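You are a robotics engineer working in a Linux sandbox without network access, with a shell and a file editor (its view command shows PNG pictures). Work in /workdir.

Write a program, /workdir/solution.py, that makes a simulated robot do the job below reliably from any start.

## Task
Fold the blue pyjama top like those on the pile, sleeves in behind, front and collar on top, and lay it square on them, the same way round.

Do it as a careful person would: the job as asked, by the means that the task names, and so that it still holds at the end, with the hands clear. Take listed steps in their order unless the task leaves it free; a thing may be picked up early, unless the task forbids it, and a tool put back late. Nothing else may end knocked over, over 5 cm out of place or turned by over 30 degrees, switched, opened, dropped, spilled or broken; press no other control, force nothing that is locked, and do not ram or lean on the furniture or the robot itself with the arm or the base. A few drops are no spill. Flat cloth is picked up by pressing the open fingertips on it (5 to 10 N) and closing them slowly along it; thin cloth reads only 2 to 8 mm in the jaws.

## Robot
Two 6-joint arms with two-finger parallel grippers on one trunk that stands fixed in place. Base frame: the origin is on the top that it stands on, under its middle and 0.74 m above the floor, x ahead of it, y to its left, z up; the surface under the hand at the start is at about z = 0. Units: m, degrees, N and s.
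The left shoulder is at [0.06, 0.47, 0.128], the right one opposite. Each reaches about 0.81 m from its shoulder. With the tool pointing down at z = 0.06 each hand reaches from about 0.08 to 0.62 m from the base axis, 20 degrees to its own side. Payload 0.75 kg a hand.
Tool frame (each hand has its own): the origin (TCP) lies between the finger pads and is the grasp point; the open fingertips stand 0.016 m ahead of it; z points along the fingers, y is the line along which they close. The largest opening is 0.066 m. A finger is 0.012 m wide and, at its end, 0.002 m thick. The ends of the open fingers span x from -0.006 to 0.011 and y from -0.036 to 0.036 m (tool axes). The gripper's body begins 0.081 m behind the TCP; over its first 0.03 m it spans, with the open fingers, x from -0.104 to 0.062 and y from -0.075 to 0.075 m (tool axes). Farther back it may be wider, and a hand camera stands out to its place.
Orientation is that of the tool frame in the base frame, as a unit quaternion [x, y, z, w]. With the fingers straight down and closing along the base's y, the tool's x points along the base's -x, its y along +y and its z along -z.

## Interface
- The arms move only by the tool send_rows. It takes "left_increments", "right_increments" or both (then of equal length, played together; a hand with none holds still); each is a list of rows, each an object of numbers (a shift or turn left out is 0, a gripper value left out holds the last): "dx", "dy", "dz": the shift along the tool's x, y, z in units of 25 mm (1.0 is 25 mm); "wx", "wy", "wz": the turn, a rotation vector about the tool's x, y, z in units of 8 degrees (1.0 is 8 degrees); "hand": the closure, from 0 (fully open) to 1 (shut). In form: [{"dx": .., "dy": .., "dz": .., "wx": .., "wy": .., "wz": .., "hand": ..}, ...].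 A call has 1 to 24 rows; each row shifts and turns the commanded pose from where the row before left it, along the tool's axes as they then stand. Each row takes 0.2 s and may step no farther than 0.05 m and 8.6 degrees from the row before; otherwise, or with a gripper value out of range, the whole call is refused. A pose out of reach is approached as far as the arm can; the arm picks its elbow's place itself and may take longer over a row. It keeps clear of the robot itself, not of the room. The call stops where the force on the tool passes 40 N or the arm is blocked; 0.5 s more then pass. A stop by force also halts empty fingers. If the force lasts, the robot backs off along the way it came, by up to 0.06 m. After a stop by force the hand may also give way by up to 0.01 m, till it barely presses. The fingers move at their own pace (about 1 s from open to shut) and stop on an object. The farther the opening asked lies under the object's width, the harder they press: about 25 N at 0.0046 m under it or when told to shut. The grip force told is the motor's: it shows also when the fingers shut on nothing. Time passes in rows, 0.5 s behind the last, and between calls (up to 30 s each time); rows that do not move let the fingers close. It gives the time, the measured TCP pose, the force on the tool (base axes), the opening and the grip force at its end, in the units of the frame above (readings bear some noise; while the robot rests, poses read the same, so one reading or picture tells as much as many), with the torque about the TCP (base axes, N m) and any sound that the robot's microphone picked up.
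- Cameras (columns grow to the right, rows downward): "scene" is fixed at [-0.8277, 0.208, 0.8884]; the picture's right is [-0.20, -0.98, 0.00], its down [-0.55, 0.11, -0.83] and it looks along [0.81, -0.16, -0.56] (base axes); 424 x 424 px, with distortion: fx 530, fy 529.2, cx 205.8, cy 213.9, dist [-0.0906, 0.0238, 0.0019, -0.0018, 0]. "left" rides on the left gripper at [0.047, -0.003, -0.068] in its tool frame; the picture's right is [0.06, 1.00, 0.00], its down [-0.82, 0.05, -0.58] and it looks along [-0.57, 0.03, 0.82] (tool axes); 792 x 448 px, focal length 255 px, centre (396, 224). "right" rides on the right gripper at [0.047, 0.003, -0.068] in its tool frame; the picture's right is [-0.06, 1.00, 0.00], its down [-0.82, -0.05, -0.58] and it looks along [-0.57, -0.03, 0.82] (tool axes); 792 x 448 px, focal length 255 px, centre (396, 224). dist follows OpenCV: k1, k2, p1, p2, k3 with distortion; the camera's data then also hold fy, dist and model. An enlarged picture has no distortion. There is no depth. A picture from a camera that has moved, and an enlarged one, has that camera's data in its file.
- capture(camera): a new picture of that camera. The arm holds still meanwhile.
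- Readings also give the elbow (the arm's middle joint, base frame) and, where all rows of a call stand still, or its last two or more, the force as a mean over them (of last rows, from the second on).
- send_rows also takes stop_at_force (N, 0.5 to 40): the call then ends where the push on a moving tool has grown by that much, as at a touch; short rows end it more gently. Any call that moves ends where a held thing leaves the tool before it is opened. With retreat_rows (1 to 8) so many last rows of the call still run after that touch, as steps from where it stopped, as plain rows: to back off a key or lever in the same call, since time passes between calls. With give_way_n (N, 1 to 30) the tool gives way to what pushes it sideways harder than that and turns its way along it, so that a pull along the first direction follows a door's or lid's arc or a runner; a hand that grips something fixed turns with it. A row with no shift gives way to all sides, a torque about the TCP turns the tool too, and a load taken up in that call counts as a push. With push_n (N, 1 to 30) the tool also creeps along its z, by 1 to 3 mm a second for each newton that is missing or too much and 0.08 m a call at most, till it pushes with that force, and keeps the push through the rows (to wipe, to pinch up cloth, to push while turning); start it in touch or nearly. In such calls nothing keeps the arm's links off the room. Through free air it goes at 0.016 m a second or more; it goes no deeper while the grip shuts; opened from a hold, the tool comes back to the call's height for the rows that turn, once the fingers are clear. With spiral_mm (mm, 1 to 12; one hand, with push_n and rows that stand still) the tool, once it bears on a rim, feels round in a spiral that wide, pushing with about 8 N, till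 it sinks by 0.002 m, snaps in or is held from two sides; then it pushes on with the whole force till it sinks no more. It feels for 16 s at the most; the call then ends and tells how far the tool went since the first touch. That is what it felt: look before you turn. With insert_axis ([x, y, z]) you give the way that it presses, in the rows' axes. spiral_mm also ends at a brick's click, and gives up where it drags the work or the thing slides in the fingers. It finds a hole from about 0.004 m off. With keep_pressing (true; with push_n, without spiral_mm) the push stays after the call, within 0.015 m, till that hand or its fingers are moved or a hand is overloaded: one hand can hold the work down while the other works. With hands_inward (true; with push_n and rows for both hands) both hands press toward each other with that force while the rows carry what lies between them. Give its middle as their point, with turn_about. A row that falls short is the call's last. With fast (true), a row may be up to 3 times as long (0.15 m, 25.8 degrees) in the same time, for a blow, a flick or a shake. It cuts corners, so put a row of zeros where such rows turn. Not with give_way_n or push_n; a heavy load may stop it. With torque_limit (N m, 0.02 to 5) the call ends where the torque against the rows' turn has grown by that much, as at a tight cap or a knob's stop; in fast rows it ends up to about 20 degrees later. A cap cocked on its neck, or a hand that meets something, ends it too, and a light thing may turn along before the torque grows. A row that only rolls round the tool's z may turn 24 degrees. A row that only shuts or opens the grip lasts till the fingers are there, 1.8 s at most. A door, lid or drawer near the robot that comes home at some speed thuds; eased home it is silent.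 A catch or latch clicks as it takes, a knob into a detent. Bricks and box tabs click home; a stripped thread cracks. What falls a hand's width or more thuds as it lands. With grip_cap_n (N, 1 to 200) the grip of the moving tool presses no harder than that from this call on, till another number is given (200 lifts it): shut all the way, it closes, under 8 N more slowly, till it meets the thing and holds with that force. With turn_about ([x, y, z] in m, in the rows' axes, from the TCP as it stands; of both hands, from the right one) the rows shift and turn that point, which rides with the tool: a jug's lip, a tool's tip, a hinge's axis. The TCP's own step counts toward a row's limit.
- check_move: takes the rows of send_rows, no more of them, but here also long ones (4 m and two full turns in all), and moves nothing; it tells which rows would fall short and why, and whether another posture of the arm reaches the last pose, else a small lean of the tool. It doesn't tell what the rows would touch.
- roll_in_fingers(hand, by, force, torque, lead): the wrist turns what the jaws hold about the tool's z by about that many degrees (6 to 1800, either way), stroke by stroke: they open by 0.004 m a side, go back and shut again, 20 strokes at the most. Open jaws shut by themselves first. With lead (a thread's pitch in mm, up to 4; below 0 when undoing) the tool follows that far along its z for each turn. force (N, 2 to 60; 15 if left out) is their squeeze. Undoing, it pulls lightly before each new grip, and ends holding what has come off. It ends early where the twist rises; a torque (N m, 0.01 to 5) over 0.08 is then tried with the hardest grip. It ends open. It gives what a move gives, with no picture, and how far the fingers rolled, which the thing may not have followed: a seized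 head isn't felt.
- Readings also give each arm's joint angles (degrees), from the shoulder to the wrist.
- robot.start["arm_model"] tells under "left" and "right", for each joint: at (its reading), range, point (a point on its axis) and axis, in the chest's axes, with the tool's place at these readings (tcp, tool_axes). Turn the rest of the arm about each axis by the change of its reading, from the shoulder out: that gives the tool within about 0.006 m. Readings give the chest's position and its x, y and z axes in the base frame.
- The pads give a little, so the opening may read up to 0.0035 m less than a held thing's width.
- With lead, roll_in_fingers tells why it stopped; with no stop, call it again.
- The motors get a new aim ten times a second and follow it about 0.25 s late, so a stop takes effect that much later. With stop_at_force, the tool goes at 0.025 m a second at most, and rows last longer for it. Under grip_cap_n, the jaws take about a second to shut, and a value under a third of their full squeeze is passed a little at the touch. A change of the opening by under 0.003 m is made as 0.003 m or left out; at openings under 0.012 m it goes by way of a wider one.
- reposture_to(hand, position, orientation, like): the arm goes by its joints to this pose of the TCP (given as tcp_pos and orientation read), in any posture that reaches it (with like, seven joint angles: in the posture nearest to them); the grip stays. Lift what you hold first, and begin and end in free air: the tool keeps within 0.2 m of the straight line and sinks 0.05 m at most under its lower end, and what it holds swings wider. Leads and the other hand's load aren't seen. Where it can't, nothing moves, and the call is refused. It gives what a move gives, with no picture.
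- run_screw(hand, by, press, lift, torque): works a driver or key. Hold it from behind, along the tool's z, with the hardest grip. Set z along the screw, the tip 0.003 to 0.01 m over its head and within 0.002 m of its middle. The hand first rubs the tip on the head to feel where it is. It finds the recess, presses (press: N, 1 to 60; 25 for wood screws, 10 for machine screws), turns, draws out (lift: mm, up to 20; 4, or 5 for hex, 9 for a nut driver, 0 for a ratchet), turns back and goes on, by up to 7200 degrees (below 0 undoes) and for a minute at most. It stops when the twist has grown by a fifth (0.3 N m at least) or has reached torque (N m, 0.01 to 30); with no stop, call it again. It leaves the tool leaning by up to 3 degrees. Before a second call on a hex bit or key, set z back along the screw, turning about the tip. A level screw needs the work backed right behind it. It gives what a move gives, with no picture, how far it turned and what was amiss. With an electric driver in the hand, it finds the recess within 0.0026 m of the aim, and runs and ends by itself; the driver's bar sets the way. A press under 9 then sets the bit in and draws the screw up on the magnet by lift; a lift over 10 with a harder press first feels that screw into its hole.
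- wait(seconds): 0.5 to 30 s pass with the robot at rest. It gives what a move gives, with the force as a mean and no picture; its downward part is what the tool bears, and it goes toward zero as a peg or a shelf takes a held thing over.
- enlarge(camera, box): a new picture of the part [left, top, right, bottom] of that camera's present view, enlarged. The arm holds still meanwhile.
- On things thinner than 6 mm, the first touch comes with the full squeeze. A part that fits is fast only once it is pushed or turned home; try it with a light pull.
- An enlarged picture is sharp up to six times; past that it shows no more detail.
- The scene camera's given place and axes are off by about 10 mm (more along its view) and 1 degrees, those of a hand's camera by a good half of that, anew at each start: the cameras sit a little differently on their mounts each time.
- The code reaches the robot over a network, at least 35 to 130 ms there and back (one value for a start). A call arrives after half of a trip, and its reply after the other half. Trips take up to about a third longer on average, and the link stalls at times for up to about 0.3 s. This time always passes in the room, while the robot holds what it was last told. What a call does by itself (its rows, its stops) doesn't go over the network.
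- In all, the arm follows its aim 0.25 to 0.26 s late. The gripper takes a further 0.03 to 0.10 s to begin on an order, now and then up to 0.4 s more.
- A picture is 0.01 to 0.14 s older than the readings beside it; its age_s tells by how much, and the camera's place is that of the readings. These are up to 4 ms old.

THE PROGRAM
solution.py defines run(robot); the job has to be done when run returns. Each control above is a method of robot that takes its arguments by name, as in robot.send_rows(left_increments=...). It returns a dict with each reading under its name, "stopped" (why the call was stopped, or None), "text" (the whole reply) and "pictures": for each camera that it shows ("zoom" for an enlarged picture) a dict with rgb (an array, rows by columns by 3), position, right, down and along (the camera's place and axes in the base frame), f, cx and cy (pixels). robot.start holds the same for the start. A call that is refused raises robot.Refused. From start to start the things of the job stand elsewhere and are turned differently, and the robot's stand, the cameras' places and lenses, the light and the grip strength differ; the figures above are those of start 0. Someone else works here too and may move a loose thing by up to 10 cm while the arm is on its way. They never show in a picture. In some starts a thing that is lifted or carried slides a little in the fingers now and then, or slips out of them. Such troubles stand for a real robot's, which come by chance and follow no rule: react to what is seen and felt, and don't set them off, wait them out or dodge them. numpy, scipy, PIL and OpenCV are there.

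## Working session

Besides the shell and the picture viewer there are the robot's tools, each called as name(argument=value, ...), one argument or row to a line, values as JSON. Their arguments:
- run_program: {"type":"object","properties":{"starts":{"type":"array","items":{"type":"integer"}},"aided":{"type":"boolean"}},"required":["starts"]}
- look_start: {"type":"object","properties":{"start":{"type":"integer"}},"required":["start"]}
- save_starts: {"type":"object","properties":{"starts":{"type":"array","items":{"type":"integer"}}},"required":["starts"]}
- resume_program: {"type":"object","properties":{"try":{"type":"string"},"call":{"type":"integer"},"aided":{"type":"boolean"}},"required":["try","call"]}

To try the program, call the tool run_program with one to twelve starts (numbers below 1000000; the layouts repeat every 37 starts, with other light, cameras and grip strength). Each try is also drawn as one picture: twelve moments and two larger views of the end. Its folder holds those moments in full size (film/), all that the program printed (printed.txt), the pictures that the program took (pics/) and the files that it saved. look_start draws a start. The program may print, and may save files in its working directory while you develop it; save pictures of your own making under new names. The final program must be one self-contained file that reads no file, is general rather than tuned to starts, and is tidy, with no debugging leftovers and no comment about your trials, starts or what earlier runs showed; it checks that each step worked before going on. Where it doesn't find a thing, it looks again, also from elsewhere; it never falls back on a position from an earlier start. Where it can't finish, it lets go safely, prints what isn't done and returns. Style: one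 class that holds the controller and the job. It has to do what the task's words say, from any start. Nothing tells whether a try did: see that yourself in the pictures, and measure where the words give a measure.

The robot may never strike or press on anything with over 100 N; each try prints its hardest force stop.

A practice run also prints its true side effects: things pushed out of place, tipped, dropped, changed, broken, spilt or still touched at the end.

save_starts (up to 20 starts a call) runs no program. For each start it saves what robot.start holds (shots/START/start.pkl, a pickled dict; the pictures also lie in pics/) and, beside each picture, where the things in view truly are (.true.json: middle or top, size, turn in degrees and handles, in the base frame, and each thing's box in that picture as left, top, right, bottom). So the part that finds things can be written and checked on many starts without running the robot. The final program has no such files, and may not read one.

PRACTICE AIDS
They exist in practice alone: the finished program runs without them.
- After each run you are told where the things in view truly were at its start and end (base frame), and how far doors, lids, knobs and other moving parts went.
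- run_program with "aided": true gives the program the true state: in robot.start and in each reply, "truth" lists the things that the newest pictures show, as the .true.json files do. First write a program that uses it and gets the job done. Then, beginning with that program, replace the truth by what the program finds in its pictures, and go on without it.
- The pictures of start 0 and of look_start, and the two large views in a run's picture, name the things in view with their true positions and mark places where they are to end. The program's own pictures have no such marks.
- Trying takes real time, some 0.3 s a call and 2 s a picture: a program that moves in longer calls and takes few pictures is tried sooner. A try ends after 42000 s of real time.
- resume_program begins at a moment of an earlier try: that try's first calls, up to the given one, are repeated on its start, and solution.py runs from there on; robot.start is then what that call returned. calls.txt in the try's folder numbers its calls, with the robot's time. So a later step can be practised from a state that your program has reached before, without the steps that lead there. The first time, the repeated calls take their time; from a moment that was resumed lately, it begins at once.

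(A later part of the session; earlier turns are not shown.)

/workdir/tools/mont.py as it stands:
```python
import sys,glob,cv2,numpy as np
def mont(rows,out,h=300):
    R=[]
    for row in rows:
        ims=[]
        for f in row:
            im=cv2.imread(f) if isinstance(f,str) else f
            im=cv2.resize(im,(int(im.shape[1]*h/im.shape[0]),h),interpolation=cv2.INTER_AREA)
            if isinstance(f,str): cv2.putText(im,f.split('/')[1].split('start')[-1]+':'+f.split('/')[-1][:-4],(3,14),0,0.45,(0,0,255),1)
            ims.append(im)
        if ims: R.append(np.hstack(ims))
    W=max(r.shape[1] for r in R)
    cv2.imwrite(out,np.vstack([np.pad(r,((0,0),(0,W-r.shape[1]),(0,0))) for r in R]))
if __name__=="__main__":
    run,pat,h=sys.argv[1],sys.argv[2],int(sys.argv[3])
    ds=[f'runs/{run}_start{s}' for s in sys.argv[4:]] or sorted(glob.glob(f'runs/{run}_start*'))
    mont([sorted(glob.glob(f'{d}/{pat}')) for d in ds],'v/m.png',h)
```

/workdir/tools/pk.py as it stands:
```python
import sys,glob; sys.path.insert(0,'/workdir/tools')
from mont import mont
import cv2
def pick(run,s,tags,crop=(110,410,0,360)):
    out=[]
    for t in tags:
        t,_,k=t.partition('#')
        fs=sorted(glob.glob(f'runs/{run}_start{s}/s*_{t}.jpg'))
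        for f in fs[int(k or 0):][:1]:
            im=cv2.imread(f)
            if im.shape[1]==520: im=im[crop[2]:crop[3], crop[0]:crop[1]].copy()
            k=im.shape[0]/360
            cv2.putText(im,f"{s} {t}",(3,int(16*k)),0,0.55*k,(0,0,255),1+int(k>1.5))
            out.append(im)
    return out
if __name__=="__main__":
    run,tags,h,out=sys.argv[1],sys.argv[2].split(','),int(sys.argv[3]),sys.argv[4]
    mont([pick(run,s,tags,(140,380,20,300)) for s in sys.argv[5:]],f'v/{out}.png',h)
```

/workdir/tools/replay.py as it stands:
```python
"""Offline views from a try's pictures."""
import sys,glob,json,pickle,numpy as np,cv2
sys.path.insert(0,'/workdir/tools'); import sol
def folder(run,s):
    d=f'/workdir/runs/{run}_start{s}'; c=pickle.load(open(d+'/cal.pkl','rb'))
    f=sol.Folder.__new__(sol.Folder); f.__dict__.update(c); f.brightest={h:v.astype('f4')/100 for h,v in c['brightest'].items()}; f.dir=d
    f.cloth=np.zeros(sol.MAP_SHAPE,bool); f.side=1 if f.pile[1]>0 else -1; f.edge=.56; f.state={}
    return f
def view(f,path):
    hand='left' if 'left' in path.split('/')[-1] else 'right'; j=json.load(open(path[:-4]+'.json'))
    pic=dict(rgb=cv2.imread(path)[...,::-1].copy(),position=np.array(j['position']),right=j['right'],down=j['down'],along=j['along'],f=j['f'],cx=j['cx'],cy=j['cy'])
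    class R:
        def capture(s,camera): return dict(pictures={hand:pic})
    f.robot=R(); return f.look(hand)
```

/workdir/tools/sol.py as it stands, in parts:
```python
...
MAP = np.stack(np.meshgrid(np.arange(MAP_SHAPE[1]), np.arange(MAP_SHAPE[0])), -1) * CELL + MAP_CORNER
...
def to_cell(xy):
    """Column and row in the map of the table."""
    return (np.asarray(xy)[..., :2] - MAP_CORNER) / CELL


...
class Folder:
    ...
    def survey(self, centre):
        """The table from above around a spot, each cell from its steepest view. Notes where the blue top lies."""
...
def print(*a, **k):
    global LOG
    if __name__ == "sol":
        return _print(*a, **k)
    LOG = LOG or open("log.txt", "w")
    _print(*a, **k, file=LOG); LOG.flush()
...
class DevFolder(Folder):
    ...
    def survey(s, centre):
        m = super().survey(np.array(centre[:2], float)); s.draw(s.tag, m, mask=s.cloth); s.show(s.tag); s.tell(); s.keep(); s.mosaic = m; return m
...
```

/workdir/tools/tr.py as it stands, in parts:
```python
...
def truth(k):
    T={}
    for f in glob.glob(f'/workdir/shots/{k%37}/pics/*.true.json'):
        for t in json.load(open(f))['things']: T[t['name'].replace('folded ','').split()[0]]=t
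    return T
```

View /workdir/v/m.png

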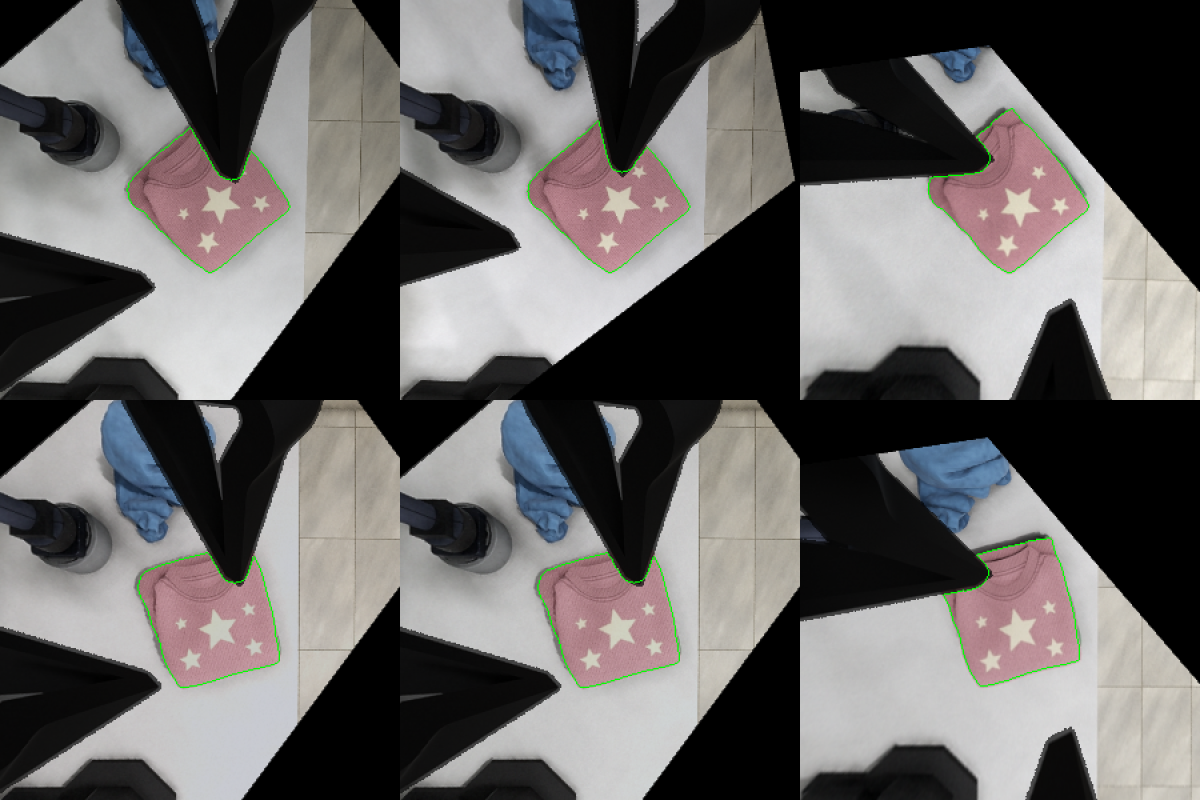

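```bash
cd /workdir
ls runs/011_start13/*.jpg; python3 tools/pk.py 011 L,A,hang,z1,z2,z3,end,end#1 420 m 13 30; python3 - <<'E'
import cv2,numpy as np
im=cv2.imread('/workdir/v/m.png'); print(im.shape); h,w=im.shape[:2]
a=im[:h//2]; b=im[h//2:]
cut=1560
rows=[a[:,:cut],a[:,cut:],b[:,:cut],b[:,cut:]]; W=max(r.shape[1] for r in rows)
cv2.imwrite('/workdir/v/m.png',np.vstack([np.pad(r,((0,0),(0,W-r.shape[1]),(0,0))) for r in rows]))
E
cut -c1-260 runs/011_start13/log.txt
```

```text
runs/011_start13/s078_heap.jpg
runs/011_start13/s091_L.jpg
runs/011_start13/s103_A.jpg
runs/011_start13/s109_hang.jpg
runs/011_start13/s111_z1.jpg
runs/011_start13/s113_z2.jpg
runs/011_start13/s115_z3.jpg
runs/011_start13/s123_end.jpg
runs/011_start13/s124_end.jpg
(840, 3180, 3)
[cal] #72 t=54.7 wall=57 | l [0.33  0.51  0.357] e[-2.  1. -3.] Fz1.3 g66.0 | r [ 0.299 -0.364  0.321] e[-1. -4.  1.] Fz-5.9 g66.0
{'al': (0.06, 0.03), 'turn': 90, 'zig': 1} [  0.335   0.515 110.348]
[heap] #78 t=60.8 wall=62 | l [0.318 0.35  0.37 ] e[ 5.  2. -1.] Fz2.6 g66.0 | r [ 0.308 -0.065  0.285] e[-2. -5.  3.] Fz-6.9 g66.0
      truth [[0.283, -0.07, 0.004], [0.271, 0.14, 0.002], [0.317, 0.038, 0.001], [0.331, 0.025, 0.001]] [0.239, 0.056, 0.002] 0.16 0.103
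[cuffs True] #81 t=71.7 wall=261 | l [0.271 0.128 0.018] e[ 1. -1.  9.] Fz11.7 g5.1 | r [ 0.287 -0.057  0.021] e[ 4.  4. 10.] Fz9.2 g3.5
[L] #91 t=88.5 wall=519 | l [0.328 0.274 0.336] e[ 3. -1. -5.] Fz4.4 g66.0 | r [ 0.321 -0.14   0.312] e[-1. -8.  1.] Fz-6.7 g65.9
      truth [[0.367, -0.273, 0.009], [0.385, 0.223, 0.038], [0.297, 0.116, 0.003], [0.282, -0.205, 0.008]] [0.25, -0.044, 0.006] 0.56 0.059
L origin [ 0.424 -0.044] u [-0.999  0.043] len 0.229 neck 0.174 shoulders [0.134 0.135] [ 0.155 -0.166] hem v -0.14619598010174292 0.12615510920387088
shift 0.04253465432322573
[tips True] #94 t=94.4 wall=582 | l [0.332 0.132 0.02 ] e[ 3. -2. 10.] Fz9.2 g2.2 | r [ 0.311 -0.225  0.019] e[3. 1. 9.] Fz10.2 g3.1
[A] #103 t=105.4 wall=729 | l [0.327 0.273 0.337] e[ 2. -3. -4.] Fz5.3 g66.0 | r [ 0.319 -0.14   0.314] e[-4. -8.  2.] Fz-6.3 g66.0
      truth [[0.282, -0.26, 0.009], [0.304, 0.216, 0.042], [0.243, 0.122, 0.013], [0.227, -0.204, 0.006]] [0.183, -0.039, 0.008] 0.47 0.056
A origin [ 0.38  -0.041] u [-0.999  0.045] len 0.19 neck 0.196 shoulders [0.144 0.145] [ 0.157 -0.17 ] hem v -0.1481486158533429 0.12820106160948538
[line True] #106 t=116.5 wall=908 | l [0.37  0.058 0.02 ] e[ 3. -1.  8.] Fz7.5 g6.0 | r [0.228 0.07  0.021] e[ 1.  4. 11.] Fz9.6 g5.0
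[hang] #109 t=123.1 wall=1081 | l [0.371 0.057 0.54 ] e[  8.  -6. -15.] Fz-3.5 g4.2 | r [ 0.355 -0.088  0.554] e[-1. -7. -1.] Fz-10.6 g4.3
      truth [[0.425, 0.046, 0.013], [0.313, 0.063, 0.243], [0.332, -0.072, 0.513], [0.375, -0.101, 0.294]] [0.369, -0.111, 0.463] 0.09 0.564
[z1] #111 t=127.0 wall=1165 | l [0.329 0.065 0.294] e[-4.  0.  4.] Fz-6.6 g4.0 | r [ 0.325 -0.085  0.295] e[-2. -5.  5.] Fz2.8 g4.3
      truth [[0.408, 0.026, 0.001], [0.241, 0.056, 0.002], [0.303, -0.068, 0.242], [0.315, -0.089, 0.023]] [0.319, -0.119, 0.19] 0.13 0.293
[z2] #113 t=129.1 wall=1217 | l [0.431 0.081 0.191] e[-3.  1.  1.] Fz-3.9 g4.0 | r [ 0.424 -0.067  0.188] e[-3. -3. -2.] Fz-1.9 g4.3
      truth [[0.408, 0.026, 0.001], [0.241, 0.059, 0.005], [0.403, -0.048, 0.135], [0.347, -0.078, 0.001]] [0.419, -0.101, 0.085] 0.19 0.187
[z3] #115 t=132.6 wall=1334 | l [0.251 0.089 0.034] e[ 2.  1. -1.] Fz0.6 g4.0 | r [ 0.247 -0.055  0.039] e[5. 1. 4.] Fz2.3 g4.1
      truth [[0.383, 0.029, 0.002], [0.222, 0.065, 0.003], [0.279, -0.041, 0.008], [0.313, -0.075, 0.001]] [0.334, -0.092, 0.005] 0.19 0.051
[end] #123 t=146.3 wall=1476 | l [0.341 0.321 0.368] e[ 6. -3. -3.] Fz5.7 g66.0 | r [ 0.332 -0.085  0.28 ] e[-0. -2. -1.] Fz-4.8 g66.0
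      truth [[0.383, 0.029, 0.002], [0.222, 0.065, 0.002], [0.281, -0.042, 0.009], [0.313, -0.075, 0.001]] [0.337, -0.091, 0.003] 0.19 0.052
[end] #124 t=146.3 wall=1477 | l [0.341 0.321 0.368] e[ 6. -3. -3.] Fz5.7 g66.0 | r [ 0.332 -0.085  0.28 ] e[-0. -2. -1.] Fz-4.8 g66.0
      truth [[0.383, 0.029, 0.002], [0.222, 0.065, 0.002], [0.281, -0.042, 0.009], [0.313, -0.075, 0.001]] [0.337, -0.091, 0.003] 0.19 0.052
```

View /workdir/v/m.png

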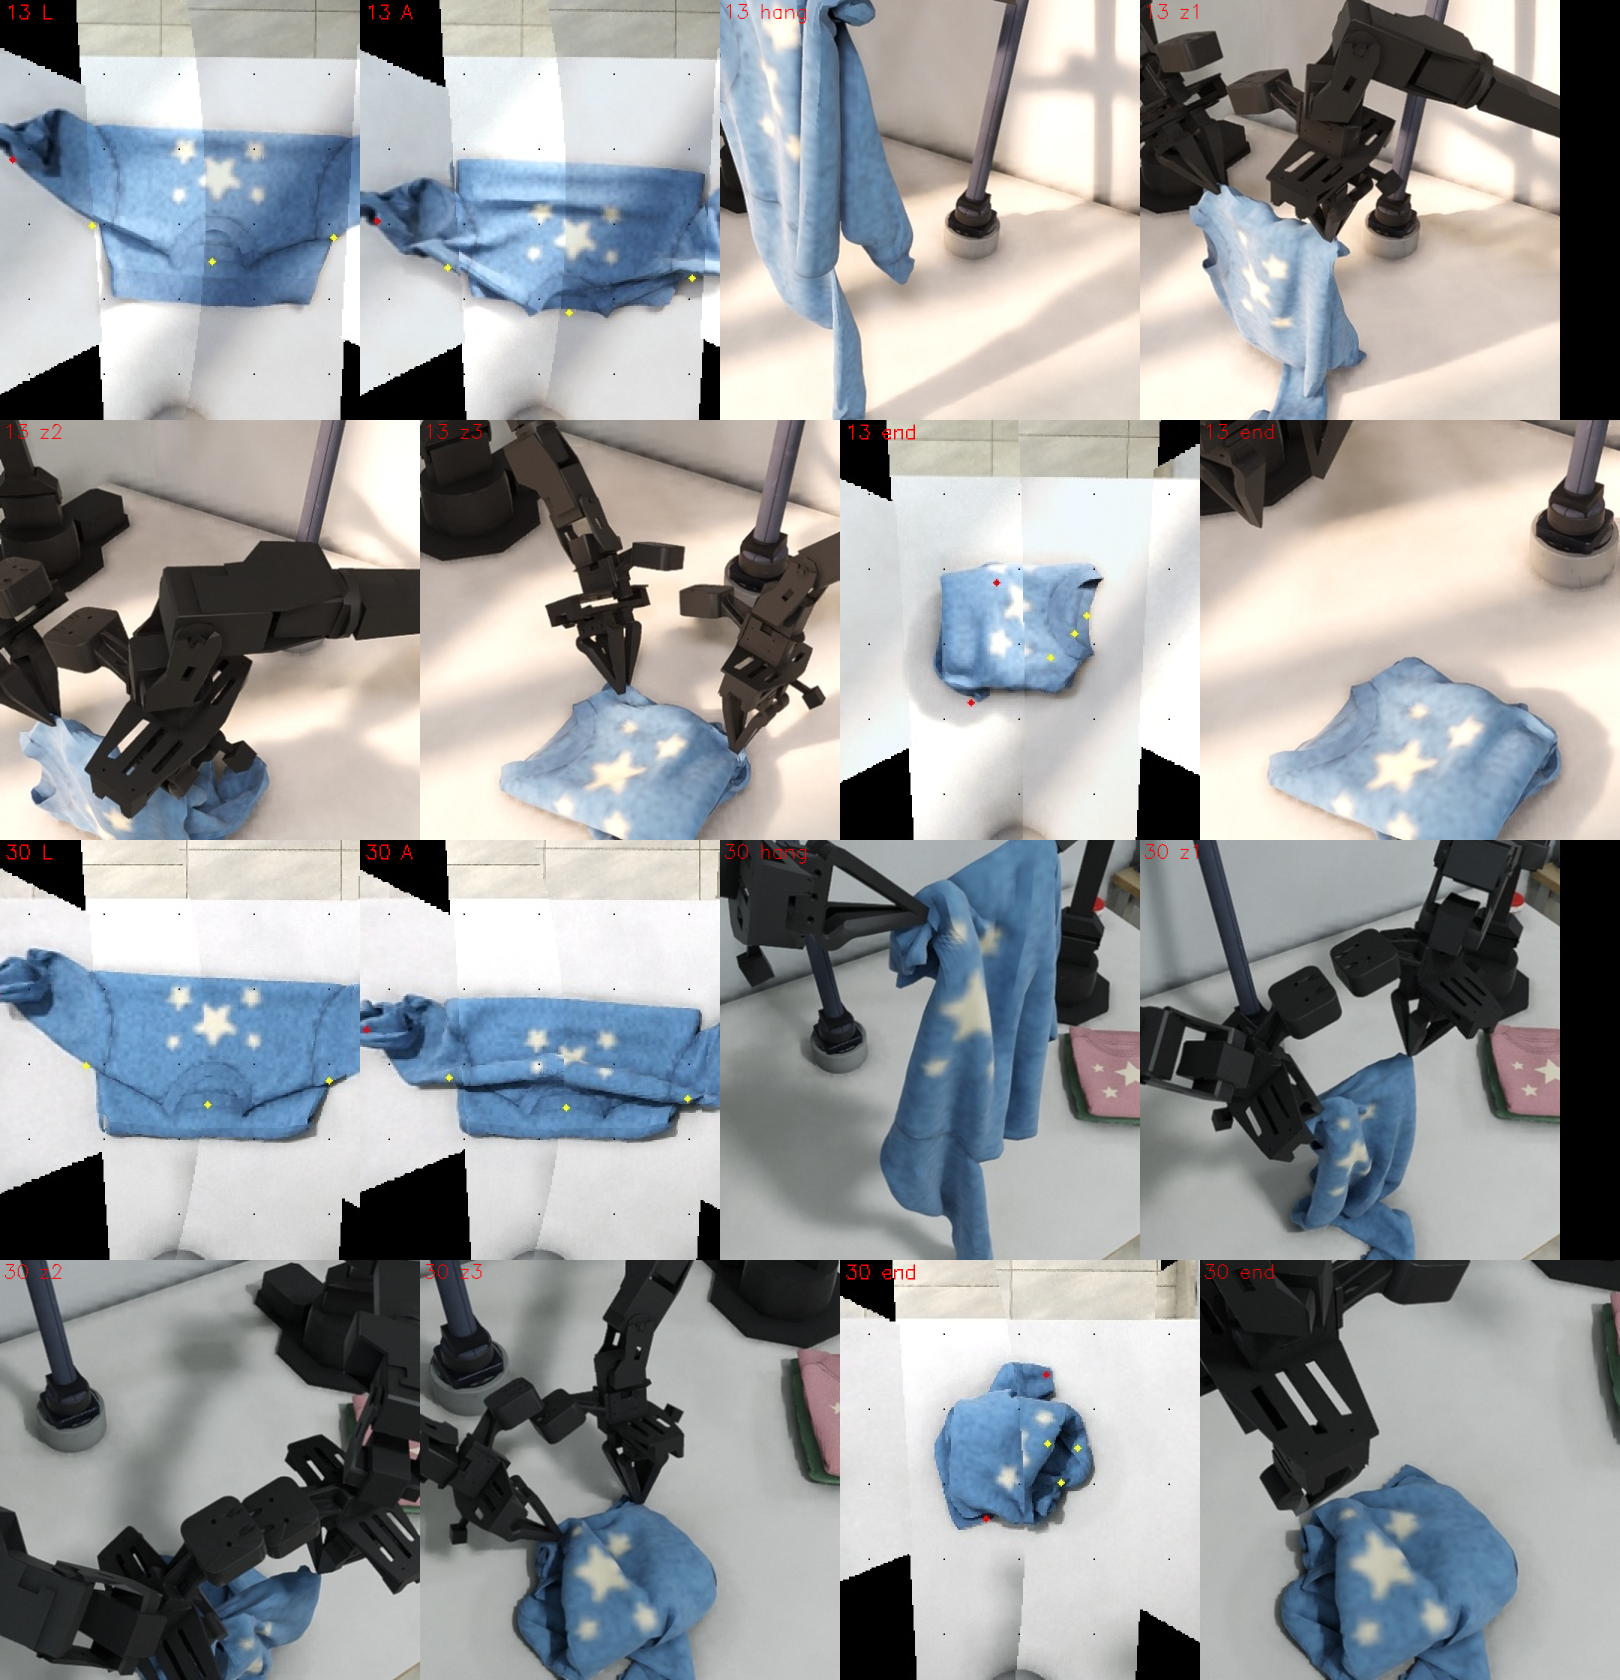

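```bash
cd /workdir && python3 - <<'E'
import sys; sys.path.insert(0,'tools')
from pk import *
S=[11,13,32,30,25,15,3,16,6,23,7,19]
mont([sum([pick('011',s,['L','A'],(110,410,40,280)) for s in S[i:i+2]],[]) for i in range(0,12,2)],'v/m.png',320)
E
grep -h "origin\|shift" runs/011_start{6,13,3,16,23}/log.txt | cut -c1-150
```

```text
L origin [0.295 0.024] u [1.    0.014] len 0.205 neck 0.167 shoulders [0.129 0.115] [ 0.163 -0.167] hem v -0.14840121133475404 0.15162539053743865
shift 0.030777533273790347
A origin [0.326 0.035] u [ 0.987 -0.163] len 0.177 neck 0.143 shoulders [0.098 0.112] [ 0.177 -0.142] hem v -0.1329083564579358 0.16103720810964056
L origin [ 0.424 -0.044] u [-0.999  0.043] len 0.229 neck 0.174 shoulders [0.134 0.135] [ 0.155 -0.166] hem v -0.14619598010174292 0.12615510920387088
shift 0.04253465432322573
A origin [ 0.38  -0.041] u [-0.999  0.045] len 0.19 neck 0.196 shoulders [0.144 0.145] [ 0.157 -0.17 ] hem v -0.1481486158533429 0.12820106160948538
L origin [0.32  0.042] u [0.999 0.054] len 0.174 neck 0.173 shoulders [0.132 0.123] [ 0.159 -0.172] hem v -0.15864311820297544 0.1500964559475983
shift -0.00563684239542539
A origin [0.322 0.04 ] u [0.999 0.039] len 0.172 neck 0.171 shoulders [0.128 0.12 ] [ 0.16 -0.17] hem v -0.15378338240611525 0.1547639966816059
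L origin [0.302 0.024] u [1.    0.006] len 0.188 neck 0.171 shoulders [0.13  0.124] [ 0.164 -0.166] hem v -0.15497667758503325 0.15313204203421638
shift 0.00834475156224937
A origin [0.315 0.022] u [1.    0.023] len 0.175 neck 0.159 shoulders [0.136 0.114] [ 0.159 -0.165] hem v -0.15570937717987643 0.152807649057189
L origin [ 0.242 -0.18 ] u [ 0.935 -0.354] len 0.217 neck 0.222 shoulders [0.101 0.231] [ 0.18  -0.054] hem v -0.14398580262646551 0.1085923106623108
shift -0.001249495198976741
A origin [ 0.247 -0.18 ] u [ 0.935 -0.354] len 0.211 neck 0.216 shoulders [0.095 0.232] [ 0.179 -0.055] hem v -0.11347559064605622 0.10654343873677095
```

View /workdir/v/m.png

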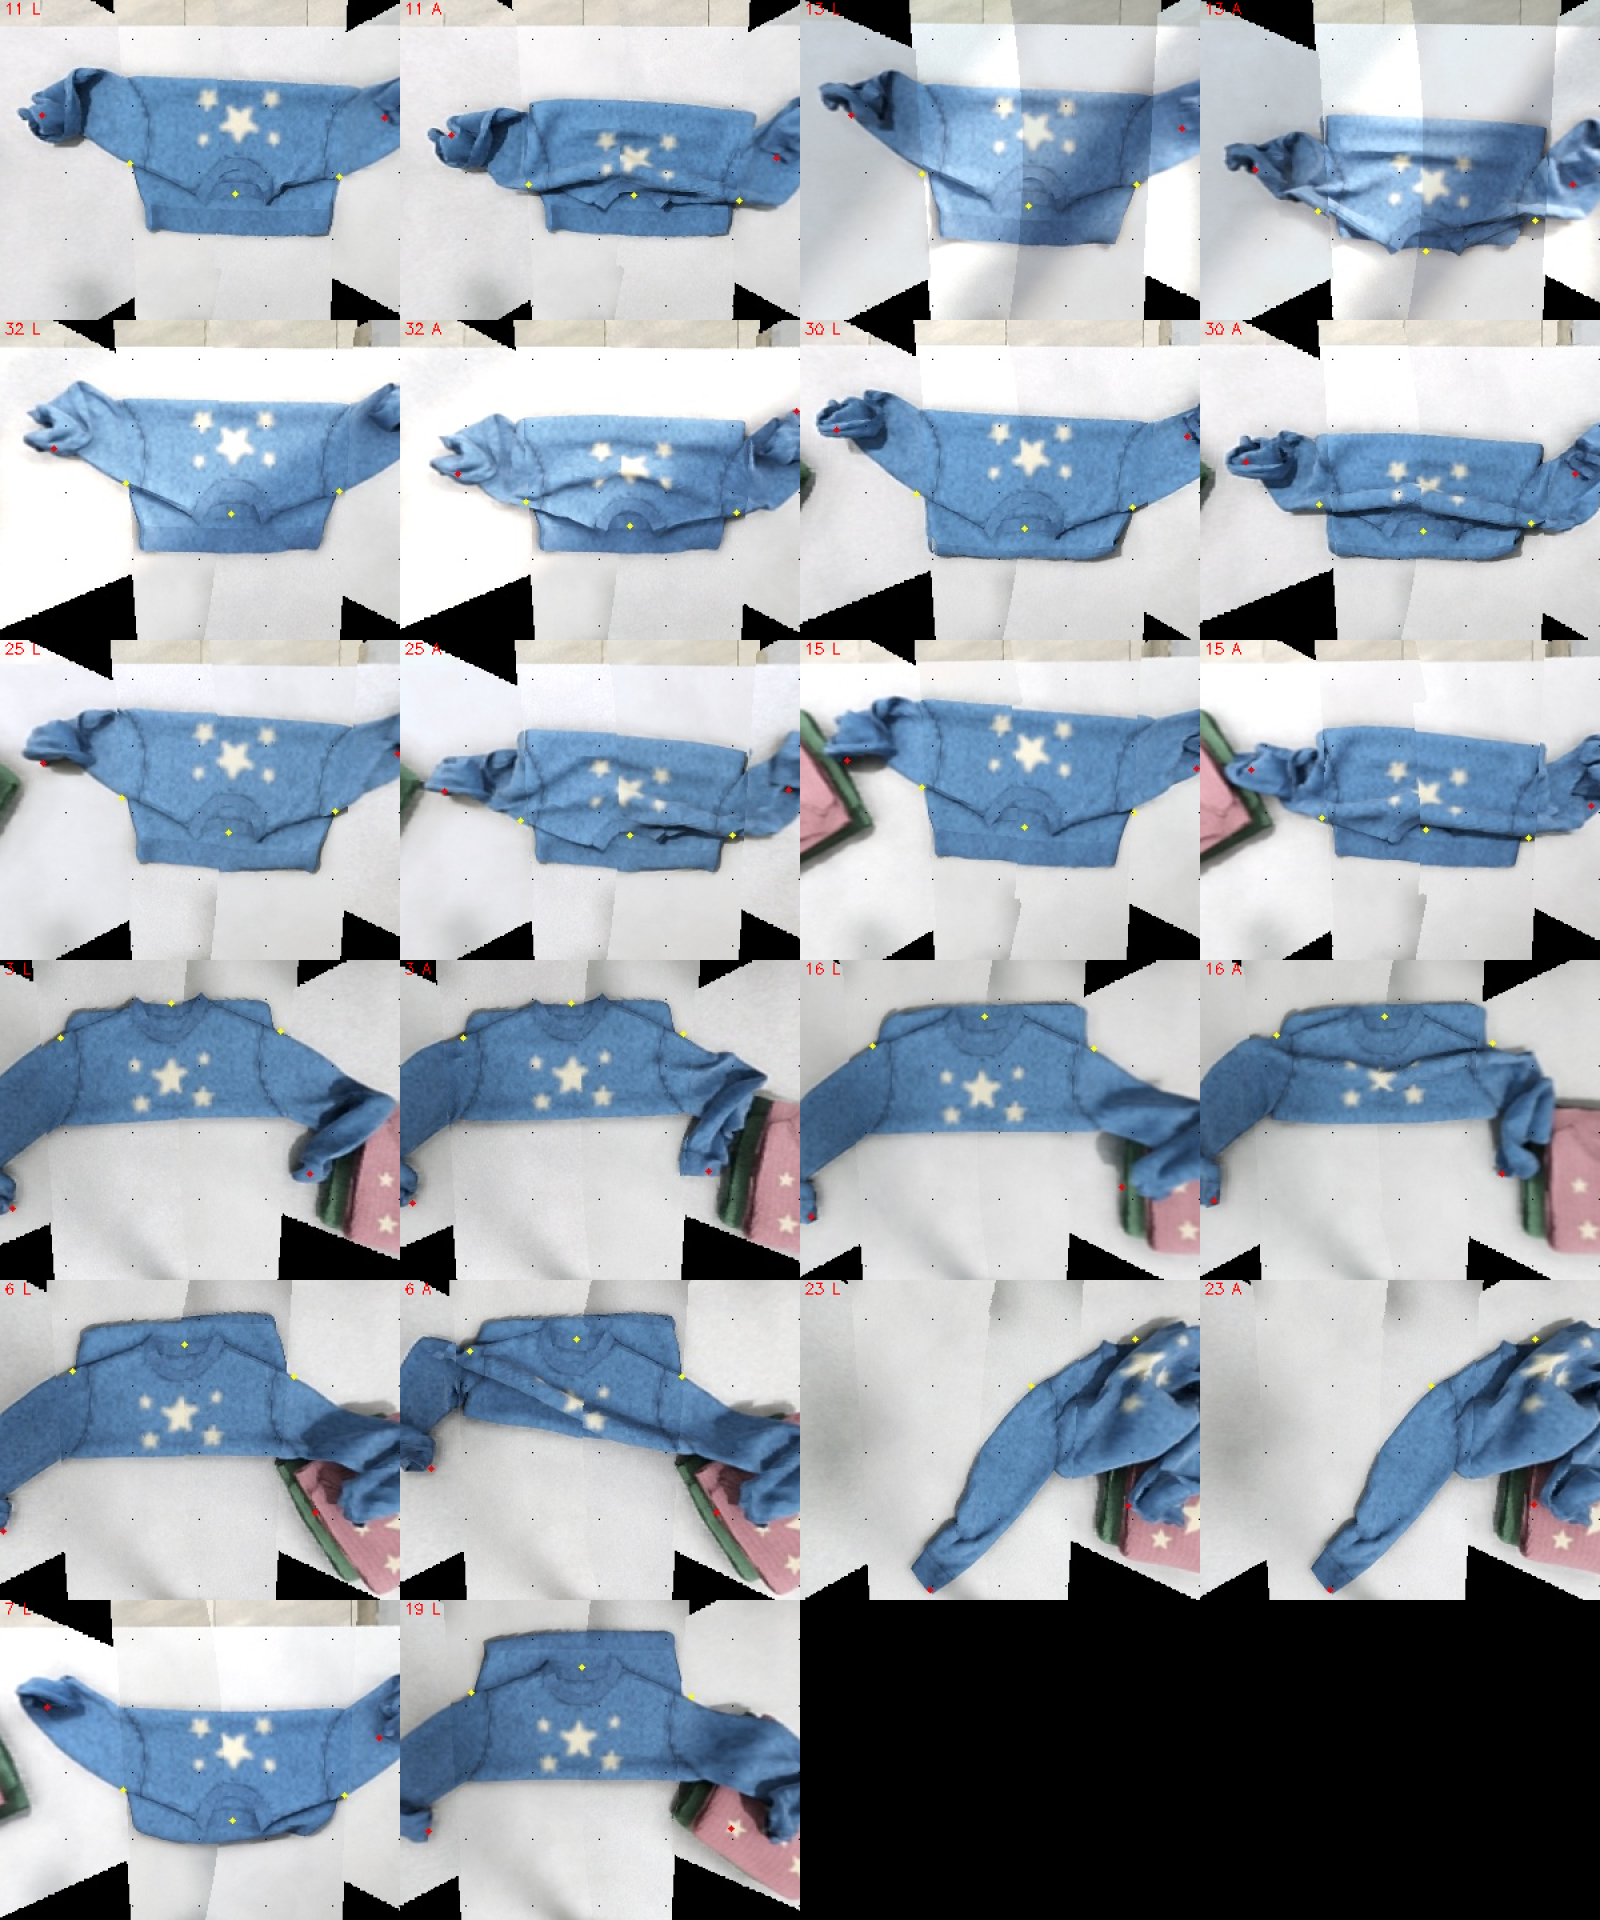

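```bash
cd /workdir && cat > /tmp/t.py <<'E'
import sys,re; sys.path.insert(0,'tools')
from replay import *; from sol import *; from mont import mont; from tr import truth
ims=[]
for s in [42,70,59,41,39,53,44,57,68,49,63,60]:
    f=folder('014',s)
    P=[p for p in sorted(glob.glob(f.dir+'/pics/*.png'))]; z=max(i for i,p in enumerate(P) if 'zoom' in p); views=[view(f,p) for p in P[z+1:z+6]]
    if len({v['hand'] for v in views[:2]})==1 or views[0]['hand']!='left': views=views[1:]
    it=iter(views); f.look=lambda h: next(it); f.settle_at=lambda p:None; f.overlook=lambda *a:None
    m=f.survey(np.zeros(2))
    cells=MAP[f.cloth]; rim=cv2.convexHull(cells.astype('f4'))[:,0]; sp=np.linalg.norm(rim[:,None]-rim,axis=2)
    ends=rim[list(np.unravel_index(sp.argmax(),sp.shape))]
    spots=[cells[np.linalg.norm(cells-e,axis=1)<0.026].mean(0) for e in ends]
    T=np.array(truth(s)['blue']['own_corners'])[:2,:2]
    print(s,sp.max().round(3),[np.linalg.norm(T-p,axis=1).min().round(3) for p in spots])
    im=np.ascontiguousarray((m*220).clip(0,255).astype('u1')[...,::-1]); im=cv2.resize(im,None,fx=3,fy=3,interpolation=cv2.INTER_CUBIC)
    cv2.drawContours(im,[c*3+1 for c in cv2.findContours(f.cloth.astype('u1'),0,1)[0]],-1,(0,140,255),1)
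    for p in T: cv2.circle(im,tuple((to_cell(p)*3+1).astype(int).tolist()),4,(0,0,255),-1)
    for p in spots: cv2.circle(im,tuple((to_cell(p)*3+1).astype(int).tolist()),6,(0,255,0),2)
    c=(to_cell(cells.mean(0))*3).astype(int); ims.append(np.pad(im,((250,250),(250,250),(0,0)))[c[1]:c[1]+500,c[0]+50:c[0]+450].transpose(1,0,2)[::-1,::-1].copy())
mont([ims[i:i+4] for i in (0,4,8)],'v/m.png',400)
E
python3 /tmp/t.py
```

```text
42 0.244 [np.float64(0.009), np.float64(0.062)]
70 0.266 [np.float64(0.012), np.float64(0.06)]
59 0.245 [np.float64(0.013), np.float64(0.055)]
41 0.247 [np.float64(0.01), np.float64(0.053)]
39 0.246 [np.float64(0.016), np.float64(0.059)]
53 0.245 [np.float64(0.055), np.float64(0.012)]
44 0.245 [np.float64(0.014), np.float64(0.059)]
57 0.246 [np.float64(0.013), np.float64(0.057)]
68 0.246 [np.float64(0.014), np.float64(0.056)]
49 0.253 [np.float64(0.096), np.float64(0.013)]
63 0.245 [np.float64(0.017), np.float64(0.045)]
60 0.25 [np.float64(0.073), np.float64(0.008)]
```

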